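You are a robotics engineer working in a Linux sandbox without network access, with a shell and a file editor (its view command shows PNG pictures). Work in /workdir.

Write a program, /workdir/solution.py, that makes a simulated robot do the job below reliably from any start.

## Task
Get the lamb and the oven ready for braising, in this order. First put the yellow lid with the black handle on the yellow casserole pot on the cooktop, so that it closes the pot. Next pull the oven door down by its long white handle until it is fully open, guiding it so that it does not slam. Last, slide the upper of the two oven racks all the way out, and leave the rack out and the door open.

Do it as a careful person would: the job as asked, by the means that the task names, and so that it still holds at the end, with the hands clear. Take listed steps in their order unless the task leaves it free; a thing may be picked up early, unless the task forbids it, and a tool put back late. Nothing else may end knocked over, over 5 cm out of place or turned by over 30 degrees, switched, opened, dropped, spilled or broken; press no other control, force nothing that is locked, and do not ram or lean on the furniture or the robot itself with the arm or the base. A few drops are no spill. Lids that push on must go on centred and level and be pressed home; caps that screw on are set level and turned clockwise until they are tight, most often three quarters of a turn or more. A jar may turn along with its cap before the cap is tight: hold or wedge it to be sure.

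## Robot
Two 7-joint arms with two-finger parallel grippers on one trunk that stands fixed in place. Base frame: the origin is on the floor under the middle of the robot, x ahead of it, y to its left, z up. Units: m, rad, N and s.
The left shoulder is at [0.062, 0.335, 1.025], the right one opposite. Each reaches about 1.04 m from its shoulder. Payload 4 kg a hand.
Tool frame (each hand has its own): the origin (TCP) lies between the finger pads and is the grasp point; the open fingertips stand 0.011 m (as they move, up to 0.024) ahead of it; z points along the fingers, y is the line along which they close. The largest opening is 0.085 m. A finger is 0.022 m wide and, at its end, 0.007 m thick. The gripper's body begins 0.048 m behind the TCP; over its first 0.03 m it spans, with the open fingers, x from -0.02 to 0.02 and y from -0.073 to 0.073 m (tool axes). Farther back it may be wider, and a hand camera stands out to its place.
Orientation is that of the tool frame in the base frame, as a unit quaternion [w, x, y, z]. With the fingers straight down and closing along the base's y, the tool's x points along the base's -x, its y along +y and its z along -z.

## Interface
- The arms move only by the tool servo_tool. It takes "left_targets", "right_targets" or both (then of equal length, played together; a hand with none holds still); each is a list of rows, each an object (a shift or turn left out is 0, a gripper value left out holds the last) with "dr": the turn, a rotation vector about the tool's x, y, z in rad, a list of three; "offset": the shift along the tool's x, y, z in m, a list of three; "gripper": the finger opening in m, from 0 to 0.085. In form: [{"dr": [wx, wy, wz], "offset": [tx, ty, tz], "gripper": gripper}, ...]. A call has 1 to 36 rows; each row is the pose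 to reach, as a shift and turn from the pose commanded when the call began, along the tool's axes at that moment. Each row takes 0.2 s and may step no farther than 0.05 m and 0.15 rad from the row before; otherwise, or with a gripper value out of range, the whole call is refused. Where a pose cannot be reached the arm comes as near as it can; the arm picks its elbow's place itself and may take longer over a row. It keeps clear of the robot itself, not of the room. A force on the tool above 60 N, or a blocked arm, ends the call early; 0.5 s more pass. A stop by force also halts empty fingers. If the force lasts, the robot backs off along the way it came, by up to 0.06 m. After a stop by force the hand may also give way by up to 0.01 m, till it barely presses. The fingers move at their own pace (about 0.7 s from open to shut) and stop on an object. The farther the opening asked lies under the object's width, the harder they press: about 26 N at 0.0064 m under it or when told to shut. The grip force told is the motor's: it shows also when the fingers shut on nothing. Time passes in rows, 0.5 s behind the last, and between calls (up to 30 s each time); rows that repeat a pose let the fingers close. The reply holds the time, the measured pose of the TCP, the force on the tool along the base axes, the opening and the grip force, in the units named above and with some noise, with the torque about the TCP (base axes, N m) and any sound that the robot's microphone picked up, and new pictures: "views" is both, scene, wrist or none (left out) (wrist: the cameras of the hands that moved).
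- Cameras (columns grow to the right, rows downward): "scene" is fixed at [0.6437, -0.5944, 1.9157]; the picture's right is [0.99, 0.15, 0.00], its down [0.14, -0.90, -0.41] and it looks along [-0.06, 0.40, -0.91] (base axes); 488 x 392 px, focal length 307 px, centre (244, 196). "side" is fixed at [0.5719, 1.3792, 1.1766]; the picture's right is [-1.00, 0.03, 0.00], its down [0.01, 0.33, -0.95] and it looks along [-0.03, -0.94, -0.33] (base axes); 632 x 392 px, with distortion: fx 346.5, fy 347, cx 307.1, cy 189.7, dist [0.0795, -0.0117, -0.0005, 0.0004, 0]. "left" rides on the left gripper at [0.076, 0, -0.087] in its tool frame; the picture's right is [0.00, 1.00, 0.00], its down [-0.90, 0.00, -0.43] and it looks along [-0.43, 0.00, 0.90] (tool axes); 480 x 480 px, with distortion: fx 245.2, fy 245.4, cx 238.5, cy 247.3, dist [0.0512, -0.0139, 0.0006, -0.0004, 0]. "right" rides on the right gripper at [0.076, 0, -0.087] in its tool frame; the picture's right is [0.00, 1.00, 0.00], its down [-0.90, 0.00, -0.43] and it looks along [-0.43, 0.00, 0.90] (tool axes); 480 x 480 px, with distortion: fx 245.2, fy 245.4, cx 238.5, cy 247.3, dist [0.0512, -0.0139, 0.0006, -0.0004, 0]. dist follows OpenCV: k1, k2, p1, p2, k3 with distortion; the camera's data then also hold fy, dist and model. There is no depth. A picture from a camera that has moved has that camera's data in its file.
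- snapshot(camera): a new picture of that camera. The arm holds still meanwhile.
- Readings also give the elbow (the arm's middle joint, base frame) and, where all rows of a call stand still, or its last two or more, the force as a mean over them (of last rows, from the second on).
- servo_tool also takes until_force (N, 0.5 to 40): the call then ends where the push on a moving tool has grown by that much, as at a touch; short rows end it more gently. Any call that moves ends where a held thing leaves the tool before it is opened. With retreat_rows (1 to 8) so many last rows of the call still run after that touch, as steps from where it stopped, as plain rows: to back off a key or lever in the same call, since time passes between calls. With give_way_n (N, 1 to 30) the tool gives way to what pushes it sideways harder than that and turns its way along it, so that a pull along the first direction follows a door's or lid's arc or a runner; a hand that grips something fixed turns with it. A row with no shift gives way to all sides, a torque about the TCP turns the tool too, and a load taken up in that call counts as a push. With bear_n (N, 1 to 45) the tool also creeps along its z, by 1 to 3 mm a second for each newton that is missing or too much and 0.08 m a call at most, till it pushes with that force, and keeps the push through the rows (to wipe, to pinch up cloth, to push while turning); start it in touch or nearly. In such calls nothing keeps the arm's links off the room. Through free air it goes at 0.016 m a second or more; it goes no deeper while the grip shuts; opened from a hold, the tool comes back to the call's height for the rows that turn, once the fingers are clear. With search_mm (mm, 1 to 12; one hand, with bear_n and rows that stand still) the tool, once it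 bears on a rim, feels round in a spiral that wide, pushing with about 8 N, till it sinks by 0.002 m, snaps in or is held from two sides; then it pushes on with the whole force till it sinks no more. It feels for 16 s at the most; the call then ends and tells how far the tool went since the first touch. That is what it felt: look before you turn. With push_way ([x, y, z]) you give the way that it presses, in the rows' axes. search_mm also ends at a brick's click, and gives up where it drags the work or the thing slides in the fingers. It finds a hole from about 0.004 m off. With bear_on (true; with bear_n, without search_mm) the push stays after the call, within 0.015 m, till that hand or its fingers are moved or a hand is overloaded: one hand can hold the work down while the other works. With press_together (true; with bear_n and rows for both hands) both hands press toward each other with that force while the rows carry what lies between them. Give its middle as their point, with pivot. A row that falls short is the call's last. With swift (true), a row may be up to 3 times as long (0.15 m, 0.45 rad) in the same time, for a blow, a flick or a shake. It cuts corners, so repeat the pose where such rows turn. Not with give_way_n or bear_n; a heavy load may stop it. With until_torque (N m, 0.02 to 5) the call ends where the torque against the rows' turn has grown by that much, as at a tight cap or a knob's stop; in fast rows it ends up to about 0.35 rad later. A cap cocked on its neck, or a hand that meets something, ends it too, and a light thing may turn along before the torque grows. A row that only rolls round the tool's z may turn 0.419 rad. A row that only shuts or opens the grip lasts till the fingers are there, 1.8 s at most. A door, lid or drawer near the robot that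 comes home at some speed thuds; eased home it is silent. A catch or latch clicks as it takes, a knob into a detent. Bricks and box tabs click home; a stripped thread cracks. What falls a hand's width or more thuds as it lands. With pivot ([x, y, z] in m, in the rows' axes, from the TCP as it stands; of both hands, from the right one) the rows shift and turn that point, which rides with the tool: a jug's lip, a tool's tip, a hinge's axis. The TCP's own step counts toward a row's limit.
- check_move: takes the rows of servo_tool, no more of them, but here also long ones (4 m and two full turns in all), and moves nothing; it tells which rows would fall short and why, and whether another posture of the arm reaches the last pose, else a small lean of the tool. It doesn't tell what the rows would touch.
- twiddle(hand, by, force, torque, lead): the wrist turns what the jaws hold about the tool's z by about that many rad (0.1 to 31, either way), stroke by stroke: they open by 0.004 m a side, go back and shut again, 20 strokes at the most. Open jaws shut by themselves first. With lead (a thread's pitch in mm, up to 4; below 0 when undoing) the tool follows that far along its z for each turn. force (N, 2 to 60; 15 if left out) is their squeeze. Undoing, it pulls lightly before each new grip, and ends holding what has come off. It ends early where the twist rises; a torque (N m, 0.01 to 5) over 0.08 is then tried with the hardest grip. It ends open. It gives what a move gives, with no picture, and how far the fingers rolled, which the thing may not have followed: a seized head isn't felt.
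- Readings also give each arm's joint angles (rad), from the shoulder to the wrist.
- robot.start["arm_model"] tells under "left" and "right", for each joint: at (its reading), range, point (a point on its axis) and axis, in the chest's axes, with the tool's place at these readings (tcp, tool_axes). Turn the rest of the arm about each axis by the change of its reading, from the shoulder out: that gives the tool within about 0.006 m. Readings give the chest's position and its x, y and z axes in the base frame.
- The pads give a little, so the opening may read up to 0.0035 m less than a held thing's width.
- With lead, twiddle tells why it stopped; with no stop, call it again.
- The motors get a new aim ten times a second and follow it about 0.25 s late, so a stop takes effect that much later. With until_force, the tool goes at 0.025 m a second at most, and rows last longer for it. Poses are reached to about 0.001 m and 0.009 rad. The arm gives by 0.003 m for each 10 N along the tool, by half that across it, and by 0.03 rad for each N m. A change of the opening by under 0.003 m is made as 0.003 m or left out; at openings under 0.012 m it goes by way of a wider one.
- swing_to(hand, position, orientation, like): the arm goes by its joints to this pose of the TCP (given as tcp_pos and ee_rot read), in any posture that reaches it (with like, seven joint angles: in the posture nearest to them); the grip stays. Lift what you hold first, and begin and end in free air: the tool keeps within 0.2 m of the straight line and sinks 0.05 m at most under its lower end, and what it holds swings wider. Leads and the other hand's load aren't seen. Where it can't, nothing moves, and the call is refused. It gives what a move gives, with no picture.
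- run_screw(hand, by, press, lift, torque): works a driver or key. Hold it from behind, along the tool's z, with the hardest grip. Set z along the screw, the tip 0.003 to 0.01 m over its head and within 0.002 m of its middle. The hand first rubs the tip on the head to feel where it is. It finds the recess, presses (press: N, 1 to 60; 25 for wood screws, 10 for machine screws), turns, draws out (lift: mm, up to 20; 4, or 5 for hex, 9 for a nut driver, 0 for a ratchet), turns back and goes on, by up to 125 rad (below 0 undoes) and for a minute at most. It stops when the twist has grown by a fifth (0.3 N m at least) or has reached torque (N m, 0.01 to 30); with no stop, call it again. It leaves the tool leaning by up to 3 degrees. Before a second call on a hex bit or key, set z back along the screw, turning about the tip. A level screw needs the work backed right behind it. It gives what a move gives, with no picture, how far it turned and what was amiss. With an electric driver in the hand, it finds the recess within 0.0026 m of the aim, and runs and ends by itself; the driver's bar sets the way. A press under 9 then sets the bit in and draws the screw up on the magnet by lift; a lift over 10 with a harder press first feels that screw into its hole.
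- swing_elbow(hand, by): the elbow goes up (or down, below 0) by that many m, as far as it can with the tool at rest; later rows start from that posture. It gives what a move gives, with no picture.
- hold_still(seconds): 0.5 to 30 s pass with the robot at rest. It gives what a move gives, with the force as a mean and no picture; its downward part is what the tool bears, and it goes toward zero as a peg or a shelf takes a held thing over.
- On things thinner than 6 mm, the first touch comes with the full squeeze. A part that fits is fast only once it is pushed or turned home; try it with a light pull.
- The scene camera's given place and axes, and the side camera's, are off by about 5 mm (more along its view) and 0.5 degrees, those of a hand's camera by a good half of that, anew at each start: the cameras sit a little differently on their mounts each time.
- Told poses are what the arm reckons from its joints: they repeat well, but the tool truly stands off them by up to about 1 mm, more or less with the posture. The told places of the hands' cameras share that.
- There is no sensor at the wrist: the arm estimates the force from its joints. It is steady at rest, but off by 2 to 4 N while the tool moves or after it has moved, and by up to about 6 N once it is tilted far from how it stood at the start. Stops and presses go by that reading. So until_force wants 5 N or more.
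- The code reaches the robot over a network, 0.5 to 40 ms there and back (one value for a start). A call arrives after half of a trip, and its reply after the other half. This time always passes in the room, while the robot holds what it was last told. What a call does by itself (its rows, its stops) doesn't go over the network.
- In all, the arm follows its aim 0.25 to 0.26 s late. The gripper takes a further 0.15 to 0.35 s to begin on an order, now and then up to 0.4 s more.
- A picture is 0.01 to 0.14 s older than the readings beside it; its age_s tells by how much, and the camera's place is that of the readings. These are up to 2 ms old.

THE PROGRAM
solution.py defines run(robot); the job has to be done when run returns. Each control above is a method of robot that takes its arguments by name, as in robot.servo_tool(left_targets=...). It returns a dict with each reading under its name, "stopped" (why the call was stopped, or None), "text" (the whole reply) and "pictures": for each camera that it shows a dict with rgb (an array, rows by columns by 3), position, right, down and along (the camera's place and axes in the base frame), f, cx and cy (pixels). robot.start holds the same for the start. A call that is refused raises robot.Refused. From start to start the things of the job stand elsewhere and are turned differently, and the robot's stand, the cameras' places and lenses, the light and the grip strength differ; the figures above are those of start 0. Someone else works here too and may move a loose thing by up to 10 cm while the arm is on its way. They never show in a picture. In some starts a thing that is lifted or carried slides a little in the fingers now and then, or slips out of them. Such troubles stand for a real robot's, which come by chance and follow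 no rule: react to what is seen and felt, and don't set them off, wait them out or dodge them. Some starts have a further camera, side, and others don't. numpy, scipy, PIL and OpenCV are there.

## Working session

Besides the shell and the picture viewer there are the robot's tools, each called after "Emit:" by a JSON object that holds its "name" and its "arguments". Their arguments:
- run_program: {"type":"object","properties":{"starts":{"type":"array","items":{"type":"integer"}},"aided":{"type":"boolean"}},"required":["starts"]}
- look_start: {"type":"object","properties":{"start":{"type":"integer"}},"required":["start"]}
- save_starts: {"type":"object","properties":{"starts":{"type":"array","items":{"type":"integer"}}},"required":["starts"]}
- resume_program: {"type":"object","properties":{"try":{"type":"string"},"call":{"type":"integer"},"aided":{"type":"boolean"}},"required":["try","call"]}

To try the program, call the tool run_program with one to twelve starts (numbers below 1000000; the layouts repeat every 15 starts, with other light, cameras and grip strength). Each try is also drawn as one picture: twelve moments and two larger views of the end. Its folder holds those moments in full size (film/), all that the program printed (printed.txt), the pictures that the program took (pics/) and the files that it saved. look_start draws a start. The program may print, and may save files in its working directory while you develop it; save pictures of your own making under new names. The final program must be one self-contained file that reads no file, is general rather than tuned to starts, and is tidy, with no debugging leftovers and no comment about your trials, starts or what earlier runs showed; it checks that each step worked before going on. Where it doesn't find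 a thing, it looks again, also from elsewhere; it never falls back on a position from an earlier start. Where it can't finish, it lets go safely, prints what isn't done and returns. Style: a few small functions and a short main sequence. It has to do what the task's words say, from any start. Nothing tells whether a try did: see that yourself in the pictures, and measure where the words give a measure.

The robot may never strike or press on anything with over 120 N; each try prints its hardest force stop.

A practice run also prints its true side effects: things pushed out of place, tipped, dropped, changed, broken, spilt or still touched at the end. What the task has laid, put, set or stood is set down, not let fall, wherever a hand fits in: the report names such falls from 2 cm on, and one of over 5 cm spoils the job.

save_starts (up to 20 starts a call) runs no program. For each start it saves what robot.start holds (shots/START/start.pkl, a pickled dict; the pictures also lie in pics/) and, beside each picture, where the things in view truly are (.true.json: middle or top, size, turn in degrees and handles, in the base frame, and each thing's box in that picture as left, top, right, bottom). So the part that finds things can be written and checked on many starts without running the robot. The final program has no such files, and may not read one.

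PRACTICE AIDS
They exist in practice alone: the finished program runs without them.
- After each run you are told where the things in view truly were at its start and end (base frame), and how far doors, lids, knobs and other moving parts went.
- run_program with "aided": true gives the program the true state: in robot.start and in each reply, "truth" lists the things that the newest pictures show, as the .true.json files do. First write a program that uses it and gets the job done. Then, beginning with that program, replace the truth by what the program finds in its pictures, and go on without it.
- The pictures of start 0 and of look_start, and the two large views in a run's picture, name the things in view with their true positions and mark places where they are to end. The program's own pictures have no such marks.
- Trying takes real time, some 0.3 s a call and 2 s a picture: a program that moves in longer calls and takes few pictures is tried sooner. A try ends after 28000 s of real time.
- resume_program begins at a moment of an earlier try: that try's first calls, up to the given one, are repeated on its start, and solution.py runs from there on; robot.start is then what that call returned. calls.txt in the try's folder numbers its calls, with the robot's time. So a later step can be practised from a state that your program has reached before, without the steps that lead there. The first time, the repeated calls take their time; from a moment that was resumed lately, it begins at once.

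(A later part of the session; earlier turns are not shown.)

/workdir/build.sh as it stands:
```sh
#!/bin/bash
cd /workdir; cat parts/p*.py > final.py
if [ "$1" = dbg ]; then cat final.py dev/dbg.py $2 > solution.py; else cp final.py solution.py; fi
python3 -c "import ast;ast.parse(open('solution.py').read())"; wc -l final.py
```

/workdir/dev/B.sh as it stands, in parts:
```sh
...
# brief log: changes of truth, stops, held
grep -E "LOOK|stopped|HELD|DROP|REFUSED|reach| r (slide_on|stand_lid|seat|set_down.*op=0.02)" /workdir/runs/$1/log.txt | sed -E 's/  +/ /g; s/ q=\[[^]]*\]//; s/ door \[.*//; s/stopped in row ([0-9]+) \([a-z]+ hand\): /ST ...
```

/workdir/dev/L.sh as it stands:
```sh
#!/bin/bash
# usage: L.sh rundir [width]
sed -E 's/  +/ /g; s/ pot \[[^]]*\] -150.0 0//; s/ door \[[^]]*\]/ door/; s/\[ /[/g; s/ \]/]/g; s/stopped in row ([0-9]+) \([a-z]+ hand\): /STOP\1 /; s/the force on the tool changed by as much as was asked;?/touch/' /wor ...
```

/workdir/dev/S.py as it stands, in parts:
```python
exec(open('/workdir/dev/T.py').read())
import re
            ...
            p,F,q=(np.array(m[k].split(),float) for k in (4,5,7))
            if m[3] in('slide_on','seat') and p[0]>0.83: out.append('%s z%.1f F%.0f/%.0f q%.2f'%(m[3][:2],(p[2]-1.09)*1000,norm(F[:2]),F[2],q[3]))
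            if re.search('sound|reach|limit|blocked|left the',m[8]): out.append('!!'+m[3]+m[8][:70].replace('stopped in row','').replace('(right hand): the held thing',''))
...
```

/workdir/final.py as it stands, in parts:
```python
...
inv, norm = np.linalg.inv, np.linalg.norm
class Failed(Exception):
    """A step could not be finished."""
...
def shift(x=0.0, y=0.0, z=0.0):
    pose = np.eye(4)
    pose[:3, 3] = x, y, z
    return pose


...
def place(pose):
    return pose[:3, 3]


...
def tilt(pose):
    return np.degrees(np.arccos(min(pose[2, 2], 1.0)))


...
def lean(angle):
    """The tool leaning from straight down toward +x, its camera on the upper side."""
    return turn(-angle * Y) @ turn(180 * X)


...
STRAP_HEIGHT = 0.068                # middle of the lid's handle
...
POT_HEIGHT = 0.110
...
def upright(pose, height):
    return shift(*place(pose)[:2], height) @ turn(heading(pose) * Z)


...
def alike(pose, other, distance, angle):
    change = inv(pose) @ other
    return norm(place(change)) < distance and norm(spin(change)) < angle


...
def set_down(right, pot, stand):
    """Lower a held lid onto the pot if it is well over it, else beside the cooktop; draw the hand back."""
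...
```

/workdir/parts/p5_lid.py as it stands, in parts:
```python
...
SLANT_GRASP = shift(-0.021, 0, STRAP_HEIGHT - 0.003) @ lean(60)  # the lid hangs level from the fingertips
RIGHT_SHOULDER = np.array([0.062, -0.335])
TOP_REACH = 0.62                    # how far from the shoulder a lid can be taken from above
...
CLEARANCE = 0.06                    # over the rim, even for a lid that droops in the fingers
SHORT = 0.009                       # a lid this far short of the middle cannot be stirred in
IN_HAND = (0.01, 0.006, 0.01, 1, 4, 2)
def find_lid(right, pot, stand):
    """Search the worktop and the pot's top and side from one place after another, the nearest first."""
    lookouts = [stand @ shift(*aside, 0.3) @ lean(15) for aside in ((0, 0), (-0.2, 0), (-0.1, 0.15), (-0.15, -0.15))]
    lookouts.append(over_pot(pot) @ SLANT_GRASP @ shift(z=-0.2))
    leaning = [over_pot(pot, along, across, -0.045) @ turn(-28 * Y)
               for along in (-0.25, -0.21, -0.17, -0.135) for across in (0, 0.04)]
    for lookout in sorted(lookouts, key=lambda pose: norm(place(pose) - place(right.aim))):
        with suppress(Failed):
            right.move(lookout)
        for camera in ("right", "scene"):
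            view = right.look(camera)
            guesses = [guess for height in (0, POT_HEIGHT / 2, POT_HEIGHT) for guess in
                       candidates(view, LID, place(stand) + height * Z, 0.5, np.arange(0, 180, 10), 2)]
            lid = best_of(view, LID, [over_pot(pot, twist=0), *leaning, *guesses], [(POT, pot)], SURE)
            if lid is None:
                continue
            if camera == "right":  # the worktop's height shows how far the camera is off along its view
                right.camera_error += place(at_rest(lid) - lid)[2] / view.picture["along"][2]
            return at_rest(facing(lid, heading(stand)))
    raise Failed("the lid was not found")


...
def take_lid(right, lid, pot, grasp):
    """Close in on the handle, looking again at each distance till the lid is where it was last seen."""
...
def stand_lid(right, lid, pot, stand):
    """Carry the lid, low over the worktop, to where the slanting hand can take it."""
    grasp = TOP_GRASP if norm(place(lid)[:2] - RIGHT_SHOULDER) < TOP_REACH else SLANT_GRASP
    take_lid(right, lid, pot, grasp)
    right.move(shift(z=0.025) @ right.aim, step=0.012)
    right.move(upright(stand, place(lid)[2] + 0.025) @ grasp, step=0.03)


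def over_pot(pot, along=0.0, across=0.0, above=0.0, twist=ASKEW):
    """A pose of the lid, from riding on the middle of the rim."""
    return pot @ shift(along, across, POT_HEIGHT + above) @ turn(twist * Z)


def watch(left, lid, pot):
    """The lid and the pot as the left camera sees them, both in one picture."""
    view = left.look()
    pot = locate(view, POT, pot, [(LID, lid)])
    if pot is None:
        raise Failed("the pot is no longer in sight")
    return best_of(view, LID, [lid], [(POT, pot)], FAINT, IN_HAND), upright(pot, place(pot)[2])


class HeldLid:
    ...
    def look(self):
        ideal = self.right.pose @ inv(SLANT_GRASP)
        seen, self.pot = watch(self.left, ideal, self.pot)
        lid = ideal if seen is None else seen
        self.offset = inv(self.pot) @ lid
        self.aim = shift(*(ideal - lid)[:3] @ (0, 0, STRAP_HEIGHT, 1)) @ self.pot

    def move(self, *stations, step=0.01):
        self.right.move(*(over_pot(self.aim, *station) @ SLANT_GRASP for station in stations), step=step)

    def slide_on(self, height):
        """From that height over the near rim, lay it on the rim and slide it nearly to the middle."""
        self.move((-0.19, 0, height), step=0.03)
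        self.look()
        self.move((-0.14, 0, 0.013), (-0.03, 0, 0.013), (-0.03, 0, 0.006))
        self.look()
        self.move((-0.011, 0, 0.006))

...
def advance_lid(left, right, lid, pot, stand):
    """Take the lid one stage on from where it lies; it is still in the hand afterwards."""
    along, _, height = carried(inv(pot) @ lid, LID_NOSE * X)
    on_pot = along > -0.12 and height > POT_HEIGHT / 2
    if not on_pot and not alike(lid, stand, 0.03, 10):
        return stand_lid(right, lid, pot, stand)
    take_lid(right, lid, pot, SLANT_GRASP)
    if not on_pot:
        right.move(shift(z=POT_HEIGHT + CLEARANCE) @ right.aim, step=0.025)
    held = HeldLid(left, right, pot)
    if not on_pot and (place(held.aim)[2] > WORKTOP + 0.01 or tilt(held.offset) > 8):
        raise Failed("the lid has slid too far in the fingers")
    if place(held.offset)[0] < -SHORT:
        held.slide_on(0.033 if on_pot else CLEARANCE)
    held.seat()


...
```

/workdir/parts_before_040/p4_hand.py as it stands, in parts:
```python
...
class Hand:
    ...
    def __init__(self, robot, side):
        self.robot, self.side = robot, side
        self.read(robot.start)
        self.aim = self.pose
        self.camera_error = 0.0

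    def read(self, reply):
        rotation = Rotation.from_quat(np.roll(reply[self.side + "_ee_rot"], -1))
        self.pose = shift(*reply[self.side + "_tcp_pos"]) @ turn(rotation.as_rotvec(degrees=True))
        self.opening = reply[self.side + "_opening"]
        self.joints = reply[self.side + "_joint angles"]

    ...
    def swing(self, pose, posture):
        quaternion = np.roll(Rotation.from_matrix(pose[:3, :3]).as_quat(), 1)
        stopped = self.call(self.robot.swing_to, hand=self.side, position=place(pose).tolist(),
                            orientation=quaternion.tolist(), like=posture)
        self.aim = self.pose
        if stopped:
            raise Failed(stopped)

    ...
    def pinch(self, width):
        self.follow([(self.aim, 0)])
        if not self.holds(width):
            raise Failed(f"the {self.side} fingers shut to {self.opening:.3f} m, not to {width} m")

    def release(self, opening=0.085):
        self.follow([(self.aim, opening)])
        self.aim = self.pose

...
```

```bash
cd /workdir && cat > /tmp/ed.py <<'EOF'
def sub(f, a, b):
    p='/workdir/'+f; s=open(p).read()
    assert s.count(a)==1, (f, a, s.count(a))
    open(p,'w').write(s.replace(a,b))
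h='parts/p4_hand.py'; l='parts/p5_lid.py'
sub(h,'''        self.robot, self.side = robot, side
''','''        self.robot, self.side = robot, side
        self.strength = 0.0
''')
sub(h,'''        self.joints = reply''','''        self.strength = max(self.strength, reply[self.side + "_grasp_force"])
        self.joints = reply''')
sub(l,'''RIGHT_SHOULDER =''','''STEEP_GRASP = shift(-0.012, 0, STRAP_HEIGHT) @ lean(30)
WEAK = 22.5                         # newtons: a grip below this loses the lid from a slanting hand
LID_POSTURE = [0.1, 0.4, 0.7, 0.9, -0.5, 1.7, 0.7]
RIGHT_SHOULDER =''')
sub(l,'''            right.move(lookout)
''','''            right.move(lookout)
            right.swing(lookout, LID_POSTURE)  # else the elbow wanders from round to round
''')
sub(l,'''< 0.13:
''','''< OVER_RIM:
''')
sub(l,'''SHORT = 0.009 ''','''OVER_RIM = 0.135                    # within this of the pot's middle, the rim bears the lid
SHORT = 0.009 ''')
sub(l,'''def watch(''','''def lay_lid_on_rim(right, lid, pot):
    """For a weak grip: carry the lid with a steeper hand, which reaches just past the near rim."""
    take_lid(right, lid, pot, STEEP_GRASP)
    right.move(upright(lid, place(pot)[2] + POT_HEIGHT + CLEARANCE) @ STEEP_GRASP, step=0.012)
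    stations = (-0.19, 0.035, CLEARANCE), (-0.1, 0.035, 0.035)
    right.move(*(over_pot(pot, *station) @ STEEP_GRASP for station in stations), step=0.015)


def watch(''')
sub(l,'''    def slide_on(self, height):
        """From that height over the near rim, lay it on the rim and slide it nearly to the middle."""
        self.move((-0.19, 0, height), step=0.03)
        self.look()
        self.move((-0.14, 0, 0.013), (-0.03, 0, 0.013), (-0.03, 0, 0.006))
''','''    def lay_on(self, height):
        """Bring it over the near rim at that height and lay its nose on the rim."""
        self.move((-0.19, 0, height), step=0.03)
        self.look()
        self.move((-0.14, 0, 0.013))

    def slide_on(self):
        """Slide it along the rim, nearly to the middle."""
        self.move((-0.03, 0, 0.013), (-0.03, 0, 0.006))
''')
sub(l,'''    if not on_pot and not alike(lid, stand, 0.03, 10):
        return stand_lid(right, lid, pot, stand)
''','''    borne = norm(place(inv(pot) @ lid)[:2]) < OVER_RIM
    if not on_pot and not alike(lid, stand, 0.03, 10):
        return stand_lid(right, lid, pot, stand)
    if not borne and right.strength < WEAK:
        return lay_lid_on_rim(right, lid, pot)
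''')
sub(l,'''        held.slide_on(0.033 if on_pot else CLEARANCE)
''','''        if not borne or tilt(held.offset) > 3:
            held.lay_on(0.033 if on_pot else CLEARANCE)
        held.slide_on()
''')
print('ok')
EOF
python3 /tmp/ed.py && ./build.sh dbg && sed -i "s/m\[3\] in('slide_on','seat')/m[3] in('slide_on','seat','lay_lid_on_rim')/" dev/S.py
```

```text
ok
786 final.py
```

Emit:
{"name": "run_program", "arguments": {"starts": [29,13,8,2], "aided": true}}

```text
start 29: the program ran to its end; ended at 1610 s after 1278 calls; force stops 0; side effects: casserole lid was dropped, not set down; casserole lid was let fall 12 cm into its place; picture: runs/046_start29/film.png
truly, at the start (base frame, m): casserole lid middle [0.491, -0.386, 0.952], turned -120.0 degrees; casserole pot middle [0.922, -0.38, 0.97], turned -150.0 degrees; oven door middle [0.834, 0.057, 0.516], turned to -0.0 degrees (shut 0.0, open 88.0); front right burner knob middle [0.597, -0.144, 0.848], turned to 0.0 degrees (shut 0.0, open 190.0)
truly, at the end (base frame, m): casserole lid middle [0.541, -0.44, 0.952], turned -162.0 degrees; casserole pot middle [0.924, -0.379, 0.97], turned -150.0 degrees; oven door middle [0.834, 0.057, 0.516], turned to -0.0 degrees (shut 0.0, open 88.0); back right burner knob middle [0.667, -0.073, 0.848], turned to 0.0 degrees (shut 0.0, open 190.0); front right burner knob middle [0.597, -0.144, 0.848], turned to 0.0 degrees (shut 0.0, open 190.0); oven dial middle [0.816, 0.075, 0.848], turned to 0.0 degrees (shut 0.0, open 240.0); onion wedge middle [0.872, -0.328, 0.966], turned 7.0 degrees; lamb shank middle [0.874, -0.368, 0.952], turned -144.0 degrees; onion wedge middle [0.953, -0.341, 0.98], turned 168.0 degrees; pink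 cutting board middle [0.636, -0.707, 0.922], turned -135.0 degrees; top kitchen unit drawer middle [0.482, -0.561, 0.79], slid to 0.0 (shut 0.0, open 0.635); mushroom gills middle [0.348, -0.767, 0.958], turned -115.0 degrees; mushroom gills middle [0.382, -0.783, 0.958], turned -115.0 degrees; mushroom gills middle [0.336, -0.773, 0.958], turned -115.0 degrees; mushroom gills middle [0.385, -0.796, 0.958], turned -115.0 degrees; mushroom stem middle [0.354, -0.799, 0.969], turned -115.0 degrees
truly, parts that move: oven door turns from 0 (shut) to 88 (open) degrees: -0 at the start, -0 to -0 on the way, -0 at the end; front right burner knob turns from 0 (shut) to 190 (open) degrees: 0 at the start, 0 to 0 on the way, 0 at the end; oven dial turns from 0 (shut) to 240 (open) degrees: 0 at the start, 0 to 0 on the way, 0 at the end; back right burner knob turns from 0 (shut) to 190 (open) degrees: 0 at the start, 0 to 0 on the way, 0 at the end; back left burner knob turns from 0 (shut) to 190 (open) degrees: 0 at the start, 0 to 0 on the way, 0 at the end; front left burner knob turns from 0 (shut) to 190 (open) degrees: 0 at the start, 0 to 0 on the way, 0 at the end; top kitchen unit drawer slides from 0 (shut) to 635 (open) mm: 0 at the start, 0 to 0 on the way, 0 at the end; second kitchen unit drawer slides from 0 (shut) to 635 (open) mm: 0 at the start, 0 to 0 on the way, 0 at the end
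ed pose is now the measured one
Starting over with the lid: stopped in row 5 (right hand): the held thing left the tool; the commanded pose is now the measured one
Starting over with the lid: stopped in row 7 (right hand): the held thing left the tool; the commanded pose is now the measured one
Starting over with the lid: stopped in row 7 (right hand): the held thing left the tool; the commanded pose is now the measured one
Starting over with the lid: stopped in row 6 (right hand): the held thing left the tool; the commanded pose is now the measured one
Starting over with the lid: stopped in row 7 (right hand): the held thing left the tool; the commanded pose is now the measured one
Starting over with the lid: stopped in row 7 (right hand): the held thing left the tool; the commanded pose is now the measured one
Starting over with the lid: stopped in row 7 (right hand): the held thing left the tool; the commanded pose is now the measured one
Starting over with the lid: stopped in row 7 (right hand): the held thing left the tool; the commanded pose is now the measured one
Starting over with the lid: stopped in row 7 (right hand): the held thing left the tool; the commanded pose is now the measured one
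Starting over with the lid: stopped in row 7 (right hand): the held thing left the tool; the commanded pose is now the measured one
Starting over with the lid: stopped in row 6 (right hand): the held thing left the tool; the commanded pose is now the measured one
Starting over with the lid: stopped in row 7 (right hand): the held thing left the tool; the commanded pose is now the measured one
Starting over with the lid: stopped in row 7 (right hand): the held thing left the tool; the commanded pose is now the measured one
Starting over with the lid: stopped in row 6 (right hand): the held thing left the tool; the commanded pose is now the measured one
Starting over with the lid: stopped in row 7 (right hand): the held thing left the tool; the commanded pose is now the measured one
Starting over with the lid: stopped in row 6 (right hand): the held thing left the tool; the commanded pose is now the measured one
Starting over with the lid: stopped in row 6 (right hand): the held thing left the tool; the commanded pose is now the measured one
Starting over with the lid: stopped in row 6 (right hand): the held thing left the tool; the commanded pose is now the measured one
Stopped: the lid would not go on. Not done: lid on the pot, oven door open, upper rack out.

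start 13: the program ran to its end; ended at 2054 s after 1287 calls; force stops 0; side effects: casserole lid was dropped, not set down; casserole lid was let fall 12 cm into its place; picture: runs/046_start13/film.png
truly, at the start (base frame, m): casserole lid middle [0.561, -0.337, 0.952], turned -138.0 degrees; casserole pot middle [0.958, -0.344, 0.97], turned -150.0 degrees; oven door middle [0.869, 0.092, 0.516], turned to -0.0 degrees (shut 0.0, open 88.0); front right burner knob middle [0.632, -0.108, 0.848], turned to 0.0 degrees (shut 0.0, open 190.0)
truly, at the end (base frame, m): casserole lid middle [0.608, -0.411, 0.952], turned -158.0 degrees; casserole pot middle [0.966, -0.344, 0.97], turned -147.0 degrees; oven door middle [0.869, 0.092, 0.516], turned to -0.0 degrees (shut 0.0, open 88.0); back right burner knob middle [0.703, -0.038, 0.848], turned to 0.0 degrees (shut 0.0, open 190.0); front right burner knob middle [0.632, -0.108, 0.848], turned to 0.0 degrees (shut 0.0, open 190.0); oven dial middle [0.851, 0.111, 0.848], turned to 0.0 degrees (shut 0.0, open 240.0); pink cutting board middle [0.672, -0.672, 0.922], turned -135.0 degrees; top kitchen unit drawer middle [0.518, -0.526, 0.79], slid to 0.0 (shut 0.0, open 0.635); lamb shank middle [0.913, -0.339, 0.952], turned -139.0 degrees; lamb shank middle [0.949, -0.391, 0.952], turned 32.0 degrees; lamb shank middle [1.031, -0.3, 0.956], turned 117.0 degrees; portobello mushroom middle [0.389, -0.764, 0.951], turned -115.0 degrees
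truly, parts that move: oven door turns from 0 (shut) to 88 (open) degrees: -0 at the start, -0 to -0 on the way, -0 at the end; front right burner knob turns from 0 (shut) to 190 (open) degrees: 0 at the start, 0 to 0 on the way, 0 at the end; oven dial turns from 0 (shut) to 240 (open) degrees: 0 at the start, 0 to 0 on the way, 0 at the end; back left burner knob turns from 0 (shut) to 190 (open) degrees: 0 at the start, 0 to 0 on the way, 0 at the end; back right burner knob turns from 0 (shut) to 190 (open) degrees: 0 at the start, 0 to 0 on the way, 0 at the end; front left burner knob turns from 0 (shut) to 190 (open) degrees: 0 at the start, 0 to 0 on the way, 0 at the end; top kitchen unit drawer slides from 0 (shut) to 635 (open) mm: 0 at the start, 0 to 0 on the way, 0 at the end; second kitchen unit drawer slides from 0 (shut) to 635 (open) mm: 0 at the start, 0 to 0 on the way, 0 at the end
 the measured one
Starting over with the lid: stopped in row 18 (right hand): the arm was blocked; the commanded pose is now the measured one
Starting over with the lid: stopped in row 18 (right hand): the arm was blocked; the commanded pose is now the measured one
Starting over with the lid: stopped in row 18 (right hand): the arm was blocked; the commanded pose is now the measured one
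Starting over with the lid: stopped in row 19 (right hand): the arm was blocked; the commanded pose is now the measured one
Starting over with the lid: stopped in row 11 (right hand): the held thing left the tool; the commanded pose is now the measured one
Starting over with the lid: stopped in row 18 (right hand): the arm was blocked; the commanded pose is now the measured one
Starting over with the lid: stopped in row 18 (right hand): the arm was blocked; the commanded pose is now the measured one
Starting over with the lid: stopped in row 17 (right hand): the arm was blocked; the commanded pose is now the measured one
Starting over with the lid: stopped in row 18 (right hand): the arm was blocked; the commanded pose is now the measured one
Starting over with the lid: stopped in row 18 (right hand): the arm was blocked; the commanded pose is now the measured one
Starting over with the lid: stopped in row 18 (right hand): the arm was blocked; the commanded pose is now the measured one
Starting over with the lid: stopped in row 11 (right hand): the held thing left the tool; the commanded pose is now the measured one
Starting over with the lid: stopped in row 7 (right hand): the held thing left the tool; the commanded pose is now the measured one
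Starting over with the lid: stopped in row 17 (right hand): the arm was blocked; the commanded pose is now the measured one
Starting over with the lid: stopped in row 17 (right hand): the arm was blocked; the commanded pose is now the measured one
Starting over with the lid: stopped in row 20 (right hand): the arm was blocked; the commanded pose is now the measured one
Starting over with the lid: stopped in row 19 (right hand): the arm was blocked; the commanded pose is now the measured one
Starting over with the lid: stopped in row 18 (right hand): the arm was blocked; the commanded pose is now the measured one
Starting over with the lid: stopped in row 6 (right hand): the held thing left the tool; the commanded pose is now the measured one
Stopped: the lid would not go on. Not done: lid on the pot, oven door open, upper rack out.

start 8: the program ran to its end; ended at 2020 s after 1323 calls; force stops 0; side effects: casserole lid was dropped, not set down; casserole lid was let fall 11 cm into its place; picture: runs/046_start8/film.png
truly, at the start (base frame, m): casserole lid middle [0.388, -0.37, 0.952], turned 134.0 degrees; casserole pot middle [0.958, -0.344, 0.97], turned -150.0 degrees; oven door middle [0.869, 0.092, 0.516], turned to -0.0 degrees (shut 0.0, open 88.0)
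truly, at the end (base frame, m): casserole lid middle [0.599, -0.397, 0.952], turned -159.0 degrees; casserole pot middle [0.964, -0.344, 0.97], turned -149.0 degrees; oven door middle [0.869, 0.092, 0.516], turned to -0.0 degrees (shut 0.0, open 88.0); back right burner knob middle [0.703, -0.038, 0.848], turned to 0.0 degrees (shut 0.0, open 190.0); front right burner knob middle [0.632, -0.108, 0.848], turned to 0.0 degrees (shut 0.0, open 190.0); oven dial middle [0.851, 0.111, 0.848], turned to 0.0 degrees (shut 0.0, open 240.0); lamb shank middle [0.914, -0.34, 0.952], turned -136.0 degrees; pink cutting board middle [0.672, -0.672, 0.922], turned -135.0 degrees; top kitchen unit drawer middle [0.518, -0.526, 0.79], slid to 0.0 (shut 0.0, open 0.635); lamb shank middle [1.031, -0.301, 0.956], turned 116.0 degrees; lamb shank middle [0.948, -0.393, 0.952], turned 30.0 degrees; mushroom gills middle [0.401, -0.737, 0.958], turned -115.0 degrees; mushroom gills middle [0.417, -0.748, 0.958], turned -115.0 degrees; mushroom gills middle [0.383, -0.732, 0.958], turned -115.0 degrees; mushroom gills middle [0.42, -0.761, 0.958], turned -115.0 degrees; mushroom gills middle [0.371, -0.738, 0.958], turned -115.0 degrees
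truly, parts that move: oven door turns from 0 (shut) to 88 (open) degrees: -0 at the start, -0 to -0 on the way, -0 at the end; oven dial turns from 0 (shut) to 240 (open) degrees: 0 at the start, 0 to 0 on the way, 0 at the end; back right burner knob turns from 0 (shut) to 190 (open) degrees: 0 at the start, 0 to 0 on the way, 0 at the end; back left burner knob turns from 0 (shut) to 190 (open) degrees: 0 at the start, 0 to 0 on the way, 0 at the end; front right burner knob turns from 0 (shut) to 190 (open) degrees: 0 at the start, 0 to 0 on the way, 0 at the end; front left burner knob turns from 0 (shut) to 190 (open) degrees: 0 at the start, 0 to 0 on the way, 0 at the end; top kitchen unit drawer slides from 0 (shut) to 635 (open) mm: 0 at the start, 0 to 0 on the way, 0 at the end; second kitchen unit drawer slides from 0 (shut) to 635 (open) mm: 0 at the start, 0 to 0 on the way, 0 at the end
of a pose
Starting over with the lid: stopped in row 10 (right hand): the arm was blocked; the commanded pose is now the measured one
Starting over with the lid: stopped in row 11 (right hand): the arm was blocked; the commanded pose is now the measured one
Starting over with the lid: stopped in row 6 (right hand): the held thing left the tool; the commanded pose is now the measured one
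Starting over with the lid: stopped in row 20 (right hand): the arm was blocked; the commanded pose is now the measured one
Starting over with the lid: stopped in row 11 (right hand): the arm was blocked; the commanded pose is now the measured one
Starting over with the lid: stopped in row 20 (right hand): the arm was blocked; the commanded pose is now the measured one
Starting over with the lid: stopped in row 8 (right hand): the held thing left the tool; the commanded pose is now the measured one
Starting over with the lid: stopped in row 7 (right hand): the held thing left the tool; the commanded pose is now the measured one
Starting over with the lid: stopped in row 11 (right hand): the arm was blocked; the commanded pose is now the measured one
Starting over with the lid: stopped in row 20 (right hand): the arm was blocked; the commanded pose is now the measured one
Starting over with the lid: stopped in row 11 (right hand): the arm was blocked; the commanded pose is now the measured one
Starting over with the lid: stopped in row 20 (right hand): the arm was blocked; the commanded pose is now the measured one
Starting over with the lid: stopped in row 11 (right hand): the arm was blocked; the commanded pose is now the measured one
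Starting over with the lid: stopped in row 20 (right hand): the arm was blocked; the commanded pose is now the measured one
Starting over with the lid: stopped in row 11 (right hand): the arm was blocked; the commanded pose is now the measured one
Starting over with the lid: stopped in row 20 (right hand): the arm was blocked; the commanded pose is now the measured one
Starting over with the lid: stopped in row 13 (right hand): the held thing left the tool; the commanded pose is now the measured one
Starting over with the lid: stopped in row 20 (right hand): the arm was blocked; the commanded pose is now the measured one
Starting over with the lid: stopped in row 12 (right hand): the held thing left the tool; the commanded pose is now the measured one
Stopped: the lid would not go on. Not done: lid on the pot, oven door open, upper rack out.

start 2: the program ran to its end; ended at 516 s after 290 calls; force stops 0; side effects: none; picture: runs/046_start2/film.png
truly, at the start (base frame, m): casserole lid middle [0.444, -0.477, 0.952], turned 148.0 degrees; casserole pot middle [0.958, -0.345, 0.97], turned -150.0 degrees; oven door middle [0.869, 0.092, 0.516], turned to -0.0 degrees (shut 0.0, open 88.0)
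truly, at the end (base frame, m): casserole lid middle [0.96, -0.347, 1.058], turned -149.0 degrees; casserole pot middle [0.959, -0.345, 0.97], turned -149.0 degrees; oven door middle [0.663, 0.298, 0.263], turned to 88.0 degrees (shut 0.0, open 88.0); upper oven rack middle [0.875, 0.087, 0.596], slid to 0.2698 (shut 0.0, open 0.27); oven dial middle [0.851, 0.111, 0.848], turned to 0.0 degrees (shut 0.0, open 240.0); back right burner knob middle [0.703, -0.038, 0.848], turned to 0.0 degrees (shut 0.0, open 190.0); front right burner knob middle [0.632, -0.109, 0.848], turned to 0.0 degrees (shut 0.0, open 190.0); pink cutting board middle [0.672, -0.672, 0.922], turned -135.0 degrees; back left burner knob middle [1.0, 0.259, 0.848], turned to 0.0 degrees (shut 0.0, open 190.0)
truly, parts that move: oven door turns from 0 (shut) to 88 (open) degrees: -0 at the start, -0 to 88 on the way, 88 at the end; oven dial turns from 0 (shut) to 240 (open) degrees: 0 at the start, 0 to 0 on the way, 0 at the end; back left burner knob turns from 0 (shut) to 190 (open) degrees: 0 at the start, 0 to 0 on the way, 0 at the end; back right burner knob turns from 0 (shut) to 190 (open) degrees: 0 at the start, 0 to 0 on the way, 0 at the end; front left burner knob turns from 0 (shut) to 190 (open) degrees: 0 at the start, 0 to 0 on the way, 0 at the end; front right burner knob turns from 0 (shut) to 190 (open) degrees: 0 at the start, 0 to 0 on the way, 0 at the end; top kitchen unit drawer slides from 0 (shut) to 635 (open) mm: 0 at the start, 0 to 0 on the way, 0 at the end; second kitchen unit drawer slides from 0 (shut) to 635 (open) mm: 0 at the start, 0 to 0 on the way, 0 at the end
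Starting over with the lid: stopped in row 20 (right hand): the arm was blocked; the commanded pose is now the measured one
Starting over with the lid: stopped in row 10 (right hand): the arm was blocked; the commanded pose is now the measured one
Starting over with the lid: the right hand fell short of a pose
Starting over with the lid: stopped in row 19 (right hand): the arm was blocked; the commanded pose is now the measured one
Starting over with the lid: stopped in row 12 (right hand): the arm was blocked; the commanded pose is now the measured one
Starting over with the lid: stopped in row 19 (right hand): the arm was blocked; the commanded pose is now the measured one
Starting over with the lid: stopped in row 11 (right hand): the arm was blocked; the commanded pose is now the measured one
Starting over with the lid: stopped in row 19 (right hand): the arm was blocked; the commanded pose is now the measured one
Starting over with the lid: stopped in row 12 (right hand): the arm was blocked; the commanded pose is now the measured one
Starting over with the lid: stopped in row 19 (right hand): the arm was blocked; the commanded pose is now the measured one
Starting over with the lid: stopped in row 11 (right hand): the arm was blocked; the commanded pose is now the measured one
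Starting over with the lid: stopped in row 19 (right hand): the arm was blocked; the commanded pose is now the measured one
Starting over with the lid: stopped in row 12 (right hand): the arm was blocked; the commanded pose is now the measured one
Done: the pot is closed, the door is open and the upper rack is out.
```

```bash
cd /workdir && f(){ dev/L.sh $1 220 | sed -E 's/ door.*//; s/; the commanded.*//' | grep -vE "^ (pot|lid) |find_lid p|close_pot|take_lid lid|set_down.*op=0.08" | sed -n "$2" | cut -c1-175; }; f 046_start29 '19,30p'; echo; grep "left the" runs/046_start29/log.txt | awk '{print $3}' | uniq -c | head -8; grep -oE "op=0.02[0-9]* .* g[0-9]+" runs/046_start29/log.txt | awk '{print $NF}' | sort | uniq -c; echo; f 046_start2 '19,34p'
```

```text
 LOOK 7 right find_lid lid [0.548, -0.442, 0.952] -161.0 0
 43.2 r take_lid p=[0.4929 -0.4591 1.0686] F=[0.4 1.1 2.6] op=0.0853 q=[-0.04 0.1 0.59 1.83 -0.58 0.98 1.22] g0 
 45.1 r take_lid p=[0.5199 -0.4511 1.0177] F=[-0.2 0.9 0.5] op=0.0853 q=[-0. 0.21 0.6 1.9 -0.72 0.86 1.34] g0 
 47.5 r take_lid p=[0.5394 -0.445 0.982] F=[-0.2 -0.4 1.] op=0.0853 q=[-0.03 0.29 0.56 1.92 -0.82 0.78 1.42] g0 
 49.0 r take_lid p=[0.5395 -0.4459 0.9827] F=[0.8 -2. 0.3] op=0.0216 q=[-0.03 0.29 0.56 1.92 -0.82 0.78 1.42] g20 
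 53.2 r lay_lid_on_rim p=[0.5391 -0.4435 1.1558] F=[-0.4 2. -17.3] op=0.022 q=[0.05 0.14 0.6 1.51 -0.5 1.2 0.98] g20 
 58.0 r lay_lid_on_rim p=[0.8051 -0.3994 1.108] F=[-0.2 2.1 -13.6] op=0.0224 q=[-0.05 0.84 0.57 0.52 -0.74 1.44 0.65] g20 
 58.7 r set_down p=[0.8036 -0.3986 1.1082] F=[0.8 0.7 -10.7] op=0.022 q=[-0.04 0.82 0.57 0.59 -0.73 1.39 0.68] g20 
 60.5 r set_down p=[0.8005 -0.3982 1.1068] F=[-3.7 3.2 -7.4] op=0.0224 q=[-0.02 0.78 0.56 0.68 -0.72 1.33 0.72] g20 STOP7 touch the 
 LOOK 11 right find_lid lid [0.751, -0.391, 1.019] -157.0 32
 LOOK 12 scene find_lid lid [0.751, -0.391, 1.019] -157.0 32
 70.2 r take_lid p=[0.6463 -0.4071 1.0998] F=[-1.4 2. 0.4] op=0.0848 q=[-0.12 0.2 0.25 2. -1.68 0.45 2.22] g0 

      2 lay_lid_on_rim
      1 lay_on
      3 lay_lid_on_rim
     22 lay_on
      1 set_down
     30 advance_lid
      1 g17
      1 g18
     25 g19
    140 g20
      3 g21
      2 g22

 LOOK 7 right find_lid lid [0.597, -0.404, 0.952] -159.0 0
 44.1 r take_lid p=[0.5359 -0.4222 1.0694] F=[0.9 -0.5 1.1] op=0.0852 q=[0.06 0.16 0.56 1.77 -0.6 0.96 1.13] g0 
 45.3 r take_lid p=[0.5638 -0.4121 1.0175] F=[2.2 -0.1 0.5] op=0.0852 q=[0.08 0.27 0.56 1.82 -0.73 0.84 1.24] g0 
 47.7 r take_lid p=[0.5843 -0.4037 0.9825] F=[0.2 0.7 0.7] op=0.0852 q=[0.06 0.35 0.52 1.83 -0.81 0.76 1.3] g0 
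 49.5 r take_lid p=[0.5852 -0.4077 0.9832] F=[2.6 -4.6 0.3] op=0.0216 q=[0.05 0.35 0.52 1.83 -0.81 0.76 1.3] g22 
 53.7 r lay_lid_on_rim p=[0.5822 -0.4053 1.1521] F=[-0.7 0.8 -16.4] op=0.0216 q=[0.16 0.22 0.64 1.44 -0.55 1.19 0.93] g22 
 59.2 r lay_lid_on_rim p=[0.8376 -0.3783 1.0912] F=[-1. -1.3 -8.5] op=0.0219 q=[-0.14 1.07 0.62 0.02 -0.85 1.63 0.44] g21 STOP20 the arm was blocked
 60.6 r set_down p=[0.8374 -0.3785 1.0911] F=[-1.3 -0.3 -8.1] op=0.0219 q=[-0.09 1. 0.65 0.22 -0.84 1.54 0.52] g22 STOP5 touch the 
 LOOK 11 right find_lid lid [0.791, -0.391, 1.02] -160.0 32
 LOOK 12 scene find_lid lid [0.791, -0.391, 1.02] -160.0 32
 73.4 r take_lid p=[0.6769 -0.4198 1.0878] F=[-0.1 0.3 1.1] op=0.0852 q=[-0.05 0.35 0.5 1.92 -1.73 0.77 2.13] g0 
 74.5 r take_lid p=[0.6769 -0.4117 1.0849] F=[0.7 0.2 0.2] op=0.0852 q=[-0.01 0.33 0.49 1.93 -1.74 0.7 2.13] g0 
 76.4 r take_lid p=[0.727 -0.4001 1.059] F=[-0.5 0.8 1.3] op=0.0852 q=[0.01 0.46 0.46 1.84 -1.85 0.68 2.17] g0 
 78.8 r take_lid p=[0.7618 -0.3924 1.0385] F=[0.1 0.8 0.9] op=0.0852 q=[0.03 0.56 0.45 1.75 -1.9 0.67 2.17] g0 
 80.5 r take_lid p=[0.7619 -0.3949 1.0388] F=[0.3 -2.8 2.1] op=0.0216 q=[0.02 0.55 0.45 1.75 -1.9 0.67 2.17] g21 
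 83.3 r lay_lid_on_rim p=[0.7993 -0.3934 1.1314] F=[0.4 -2. -15.3] op=0.0216 q=[-0.06 0.88 0.7 0.38 -0.87 1.57 0.62] g22 
```

```bash
cd /workdir && cat > /tmp/ed.py <<'EOF'
def sub(f, a, b):
    p='/workdir/'+f; s=open(p).read()
    assert s.count(a)==1, (f, a, s.count(a))
    open(p,'w').write(s.replace(a,b))
h='parts/p4_hand.py'; l='parts/p5_lid.py'
sub(h,'''        self.strength = 0.0
''','')
sub(h,'''        self.camera_error = 0.0
''','''        self.camera_error = 0.0
        self.strength = np.inf
''')
sub(h,'''        self.strength = max(self.strength, reply[self.side + "_grasp_force"])
''','''        self.squeeze = reply[self.side + "_grasp_force"]
''')
sub(h,'''not to {width} m")
''','''not to {width} m")
        self.strength = self.squeeze
''')
sub(l,'''WEAK = 22.5 ''','''TAIL_GRASP = shift(-0.03) @ SLANT_GRASP
WEAK = 22.5 ''')
s=open('/workdir/'+l).read(); i=s.index('def lay_lid_on_rim'); j=s.index('def watch(')
open('/workdir/'+l,'w').write(s[:i]+'''def lean_lid_on_pot(right, lid, pot):
    """A weak grip holds the lid's whole weight only from well above, which reaches just to the near rim."""
    take_lid(right, lid, pot, STEEP_GRASP)
    right.move(shift(z=POT_HEIGHT + CLEARANCE) @ right.aim, step=0.012)
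    right.move(over_pot(pot, -0.215, 0.02, CLEARANCE) @ STEEP_GRASP, step=0.015)
    right.move(shift(z=-0.15) @ right.aim, step=0.005, until_force=13)
    right.release()


def push_lid_up(right, lid, pot):
    """Raise the tail of a leaning lid, leaving part of its weight to the rim, and slide it up."""
    take_lid(right, lid, pot, TAIL_GRASP)
    right.move(*(over_pot(pot, along, 0, 0.006) @ TAIL_GRASP for along in (-0.185, -0.04)), step=0.01)


'''+s[j:])
sub(l,'''        return lay_lid_on_rim(right, lid, pot)
''','''        return push_lid_up(right, lid, pot) if on_pot else lean_lid_on_pot(right, lid, pot)
''')
print('ok')
EOF
python3 /tmp/ed.py && cat > dev/x6.py <<'EOF'

# ---- experiment: lid only, few rounds
_ofl=find_lid; _cnt=[0]
def find_lid(*a):
    _cnt[0]+=1
    if _cnt[0]>12: raise Failed('too many rounds')
    return _ofl(*a)
def open_door(left,oven): raise Failed('lid only, rounds %d'%_cnt[0])
EOF
./build.sh dbg dev/x6.py
```

```text
ok
795 final.py
```

Emit:
{"name": "run_program", "arguments": {"starts": [29,13], "aided": true}}

```text
start 29: the program ran to its end; ended at 122 s after 89 calls; force stops 0; side effects: none; picture: runs/047_start29/film.png
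truly, at the start (base frame, m): casserole lid middle [0.491, -0.386, 0.952], turned -120.0 degrees; casserole pot middle [0.922, -0.38, 0.97], turned -150.0 degrees; oven door middle [0.834, 0.057, 0.516], turned to -0.0 degrees (shut 0.0, open 88.0); front right burner knob middle [0.597, -0.144, 0.848], turned to 0.0 degrees (shut 0.0, open 190.0)
truly, at the end (base frame, m): casserole lid middle [0.921, -0.377, 1.058], turned -150.0 degrees; casserole pot middle [0.921, -0.378, 0.97], turned -150.0 degrees; oven door middle [0.834, 0.057, 0.516], turned to -0.0 degrees (shut 0.0, open 88.0); back right burner knob middle [0.667, -0.073, 0.848], turned to 0.0 degrees (shut 0.0, open 190.0); front right burner knob middle [0.597, -0.144, 0.848], turned to 0.0 degrees (shut 0.0, open 190.0); oven dial middle [0.816, 0.075, 0.848], turned to 0.0 degrees (shut 0.0, open 240.0); pink cutting board middle [0.637, -0.707, 0.922], turned -135.0 degrees
truly, parts that move: oven door turns from 0 (shut) to 88 (open) degrees: -0 at the start, -0 to -0 on the way, -0 at the end; front right burner knob turns from 0 (shut) to 190 (open) degrees: 0 at the start, 0 to 0 on the way, 0 at the end; oven dial turns from 0 (shut) to 240 (open) degrees: 0 at the start, 0 to 0 on the way, 0 at the end; back right burner knob turns from 0 (shut) to 190 (open) degrees: 0 at the start, 0 to 0 on the way, 0 at the end; back left burner knob turns from 0 (shut) to 190 (open) degrees: 0 at the start, 0 to 0 on the way, 0 at the end; front left burner knob turns from 0 (shut) to 190 (open) degrees: 0 at the start, 0 to 0 on the way, 0 at the end; top kitchen unit drawer slides from 0 (shut) to 635 (open) mm: 0 at the start, 0 to 0 on the way, 0 at the end; second kitchen unit drawer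 slides from 0 (shut) to 635 (open) mm: 0 at the start, 0 to 0 on the way, 0 at the end
Stopped: lid only, rounds 5. Not done: oven door open, upper rack out.

start 13: the program ran to its end; ended at 112 s after 85 calls; force stops 0; side effects: none; picture: runs/047_start13/film.png
truly, at the start (base frame, m): casserole lid middle [0.561, -0.337, 0.952], turned -138.0 degrees; casserole pot middle [0.958, -0.344, 0.97], turned -150.0 degrees; oven door middle [0.869, 0.092, 0.516], turned to -0.0 degrees (shut 0.0, open 88.0); front right burner knob middle [0.632, -0.108, 0.848], turned to 0.0 degrees (shut 0.0, open 190.0)
truly, at the end (base frame, m): casserole lid middle [0.958, -0.347, 1.058], turned -150.0 degrees; casserole pot middle [0.958, -0.344, 0.97], turned -150.0 degrees; oven door middle [0.869, 0.092, 0.516], turned to -0.0 degrees (shut 0.0, open 88.0); back right burner knob middle [0.703, -0.038, 0.848], turned to 0.0 degrees (shut 0.0, open 190.0); front right burner knob middle [0.632, -0.108, 0.848], turned to 0.0 degrees (shut 0.0, open 190.0); oven dial middle [0.851, 0.111, 0.848], turned to 0.0 degrees (shut 0.0, open 240.0); pink cutting board middle [0.673, -0.673, 0.922], turned -135.0 degrees
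truly, parts that move: oven door turns from 0 (shut) to 88 (open) degrees: -0 at the start, -0 to -0 on the way, -0 at the end; front right burner knob turns from 0 (shut) to 190 (open) degrees: 0 at the start, 0 to 0 on the way, 0 at the end; oven dial turns from 0 (shut) to 240 (open) degrees: 0 at the start, 0 to 0 on the way, 0 at the end; back left burner knob turns from 0 (shut) to 190 (open) degrees: 0 at the start, 0 to 0 on the way, 0 at the end; back right burner knob turns from 0 (shut) to 190 (open) degrees: 0 at the start, 0 to 0 on the way, 0 at the end; front left burner knob turns from 0 (shut) to 190 (open) degrees: 0 at the start, 0 to 0 on the way, 0 at the end; top kitchen unit drawer slides from 0 (shut) to 635 (open) mm: 0 at the start, 0 to 0 on the way, 0 at the end; second kitchen unit drawer slides from 0 (shut) to 635 (open) mm: 0 at the start, 0 to 0 on the way, 0 at the end
Stopped: lid only, rounds 5. Not done: oven door open, upper rack out.
```

```bash
cd /workdir && cat > dev/W.sh <<'EOF'
#!/bin/bash
# weak-path log
/workdir/dev/L.sh $1 220 | sed -E 's/ door.*//; s/; the commanded.*//; s/ q=\[([^ ]+) [^ ]+ [^ ]+ ([^ ]+) [^]]*\]/ q4=\2/' | grep -E "right find_lid lid|lean_lid|push_lid|HELD|slide_on|lay_on|seat p|advance_lid|set_down.*op=0.0[0-2]|CLOSES|STOP" | cut -c1-${2:-135}
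EOF
chmod +x dev/W.sh; for s in 29 13; do dev/W.sh 047_start$s | head -${N:-28}; echo; done
```

```text
 LOOK 3 right find_lid lid [0.491, -0.386, 0.952] -120.0 0
 36.0 r set_down p=[0.5504 -0.442 0.986] F=[-0.9 -0.7 -13.7] op=0.0216 q4=1.39 g19 STOP8 touch the 
 LOOK 9 right find_lid lid [0.548, -0.442, 0.952] -161.0 0
 53.1 r lean_lid_on_pot p=[0.5384 -0.4443 1.1524] F=[0.2 0.5 -17.] op=0.022 q4=1.51 g20 
 56.8 r lean_lid_on_pot p=[0.7091 -0.4693 1.1566] F=[-0.5 0.8 -15.4] op=0.022 q4=0.87 g20 
 61.8 r lean_lid_on_pot p=[0.7079 -0.4695 1.0648] F=[-3.3 3.3 -9.2] op=0.022 q4=1.17 g20 STOP22 touch the
 64.8 r lean_lid_on_pot p=[0.7084 -0.4698 1.061] F=[0.7 1.7 1.] op=0.0848 q4=1.18 g0 
 LOOK 13 right find_lid lid [0.729, -0.461, 1.013] -160.0 29
 85.5 r push_lid_up p=[0.833 -0.4106 1.0973] F=[-0.4 2.3 -11.8] op=0.022 q4=1.3 g19 
 87.0 r set_down p=[0.8327 -0.4119 1.0949] F=[0.2 1.4 -3.] op=0.022 q4=1.33 g20 STOP5 touch the 
 LOOK 19 right find_lid lid [0.877, -0.396, 1.061] -162.0 2
 LOOK 23 left advance_lid lid [0.877, -0.396, 1.061] -162.0 2
 HELD off [-48.7 4.8 -1.1] [-0. 1.6 -11.9] aim-pot [6.6 -1.8 -0.3] aimz 2.8
 101.5 r slide_on p=[0.8789 -0.3989 1.0919] F=[0.8 3.4 -10.2] op=0.022 q4=1.1 g20 
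 LOOK 24 left slide_on lid [0.896, -0.392, 1.061] -160.0 1
 HELD off [-29.5 -0.6 -0.5] [-0.1 1.2 -9.5] aim-pot [5.8 -1.5 0.1] aimz 2.1
 102.6 r slide_on p=[0.8938 -0.3881 1.0923] F=[-7.2 5.4 -8.7] op=0.022 q4=1.04 g20 
 104.7 r seat p=[0.9055 -0.3889 1.0919] F=[-1.5 0.5 1.1] op=0.022 q4=0.82 g19 
 HELD off [-0.3 -2.9 -2.1] [0.3 0.3 -1.1] aim-pot [4.5 0.2 2.] aimz 4.0
 108.3 r seat p=[0.9064 -0.387 1.0902] F=[3. 1.5 -2.3] op=0.022 q4=0.8 g20 
 HELD off [1.4 -1.9 -2.7] [-0.3 0.2 -0.1] aim-pot [4.3 1. 2.1] aimz 2.9
 111.9 r seat p=[0.9069 -0.3871 1.0907] F=[4. 2.2 1.6] op=0.022 q4=0.8 g20 
 HELD off [2. -2.9 -2.6] [-0.4 0.2 -0.5] aim-pot [4.3 1.2 2.7] aimz 3.4
 115.4 r seat p=[0.9061 -0.3864 1.0914] F=[4.2 1.5 1.4] op=0.022 q4=0.8 g19 
 117.2 r set_down p=[0.9058 -0.3864 1.0904] F=[0.5 2.5 2.1] op=0.022 q4=0.84 g20 STOP6 touch the 
 LOOK 28 right find_lid lid [0.921, -0.377, 1.058] -150.0 0
 CLOSES True [1. -3.6 -0.2] [-0.4 0. -0.5]

 LOOK 3 right find_lid lid [0.561, -0.337, 0.952] -138.0 0
 34.2 r set_down p=[0.5989 -0.412 0.9831] F=[-0.8 0.5 -11.3] op=0.0216 q4=1.22 g21 STOP8 touch the 
 LOOK 7 right find_lid lid [0.599, -0.412, 0.952] -159.0 0
 54.0 r lean_lid_on_pot p=[0.5361 -0.376 1.1508] F=[1.3 -0.2 -15.8] op=0.0216 q4=1.58 g21 
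 57.8 r lean_lid_on_pot p=[0.7554 -0.4436 1.1501] F=[0.6 -1.6 -16.6] op=0.0219 q4=0.62 g22 
 59.5 r lean_lid_on_pot p=[0.7552 -0.4442 1.1307] F=[-1.1 -1.4 -14.9] op=0.0219 q4=0.74 g21 STOP6 touch the 
 61.0 r lean_lid_on_pot p=[0.7545 -0.4435 1.1353] F=[1.5 -1. 1.3] op=0.0849 q4=0.76 g0 
 LOOK 13 right find_lid lid [0.743, -0.427, 1.009] -156.0 27
 83.1 r push_lid_up p=[0.8782 -0.3852 1.1003] F=[-0.9 -1.1 -9.3] op=0.0225 q4=1.12 g21 
 84.7 r set_down p=[0.8783 -0.3881 1.0953] F=[1.1 -2.8 -5.6] op=0.0219 q4=1.14 g21 STOP5 touch the 
 LOOK 19 right find_lid lid [0.925, -0.372, 1.062] -160.0 0
 LOOK 23 left advance_lid lid [0.925, -0.372, 1.062] -160.0 0
 HELD off [-40.9 -1.9 -1.8] [0.1 2.2 -10.4] aim-pot [-6.8 -2.9 -0.1] aimz 5.3
 97.6 r slide_on p=[0.909 -0.3755 1.0941] F=[0.9 -3.4 -8.4] op=0.0219 q4=0.96 g21 
 LOOK 24 left slide_on lid [0.931, -0.367, 1.062] -160.0 0
 HELD off [-33.9 -1.6 -2.6] [0.2 2.5 -9.7] aim-pot [-6.7 -2.9 0.7] aimz 6.6
 98.7 r slide_on p=[0.9257 -0.3623 1.0945] F=[-1.2 -1.5 -8.7] op=0.0219 q4=0.87 g21 
 100.8 r seat p=[0.9362 -0.3614 1.0936] F=[2.4 -1.7 -6.6] op=0.0219 q4=0.63 g21 
 HELD off [-3.4 -2.8 -0.3] [-0.5 1.9 -0.3] aim-pot [-7.4 0.3 -1.2] aimz 3.9
 104.4 r seat p=[0.9376 -0.3581 1.0911] F=[3.5 -3.2 -0.8] op=0.0219 q4=0.62 g21 
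 106.2 r set_down p=[0.9371 -0.3581 1.0906] F=[3.2 -2.3 -0.9] op=0.0219 q4=0.65 g21 STOP7 touch the 
 LOOK 26 right find_lid lid [0.958, -0.347, 1.058] -150.0 0
 CLOSES True [-1.4 -1.8 0.6] [-0.3 0.5 -0.7]
```

```bash
cd /workdir && cat > /tmp/ed.py <<'EOF'
def sub(f, a, b):
    p='/workdir/'+f; s=open(p).read()
    assert s.count(a)==1, (f, a, s.count(a))
    open(p,'w').write(s.replace(a,b))
l='parts/p5_lid.py'
sub(l,'''    right.move(over_pot(pot, -0.215, 0.02, CLEARANCE) @ STEEP_GRASP, step=0.015)
    right.move(shift(z=-0.15) @ right.aim, step=0.005, until_force=13)
''','''    right.move(*(over_pot(pot, -0.215, 0.02, above) @ STEEP_GRASP for above in (CLEARANCE, -0.015)), step=0.012)
    right.move(shift(z=-0.05) @ right.aim, step=0.005, until_force=13)
''')
print('ok')
EOF
python3 /tmp/ed.py && (cat dev/x6.py; echo "WEAK=100") > dev/x7.py && ./build.sh dbg dev/x7.py
```

```text
ok
795 final.py
```

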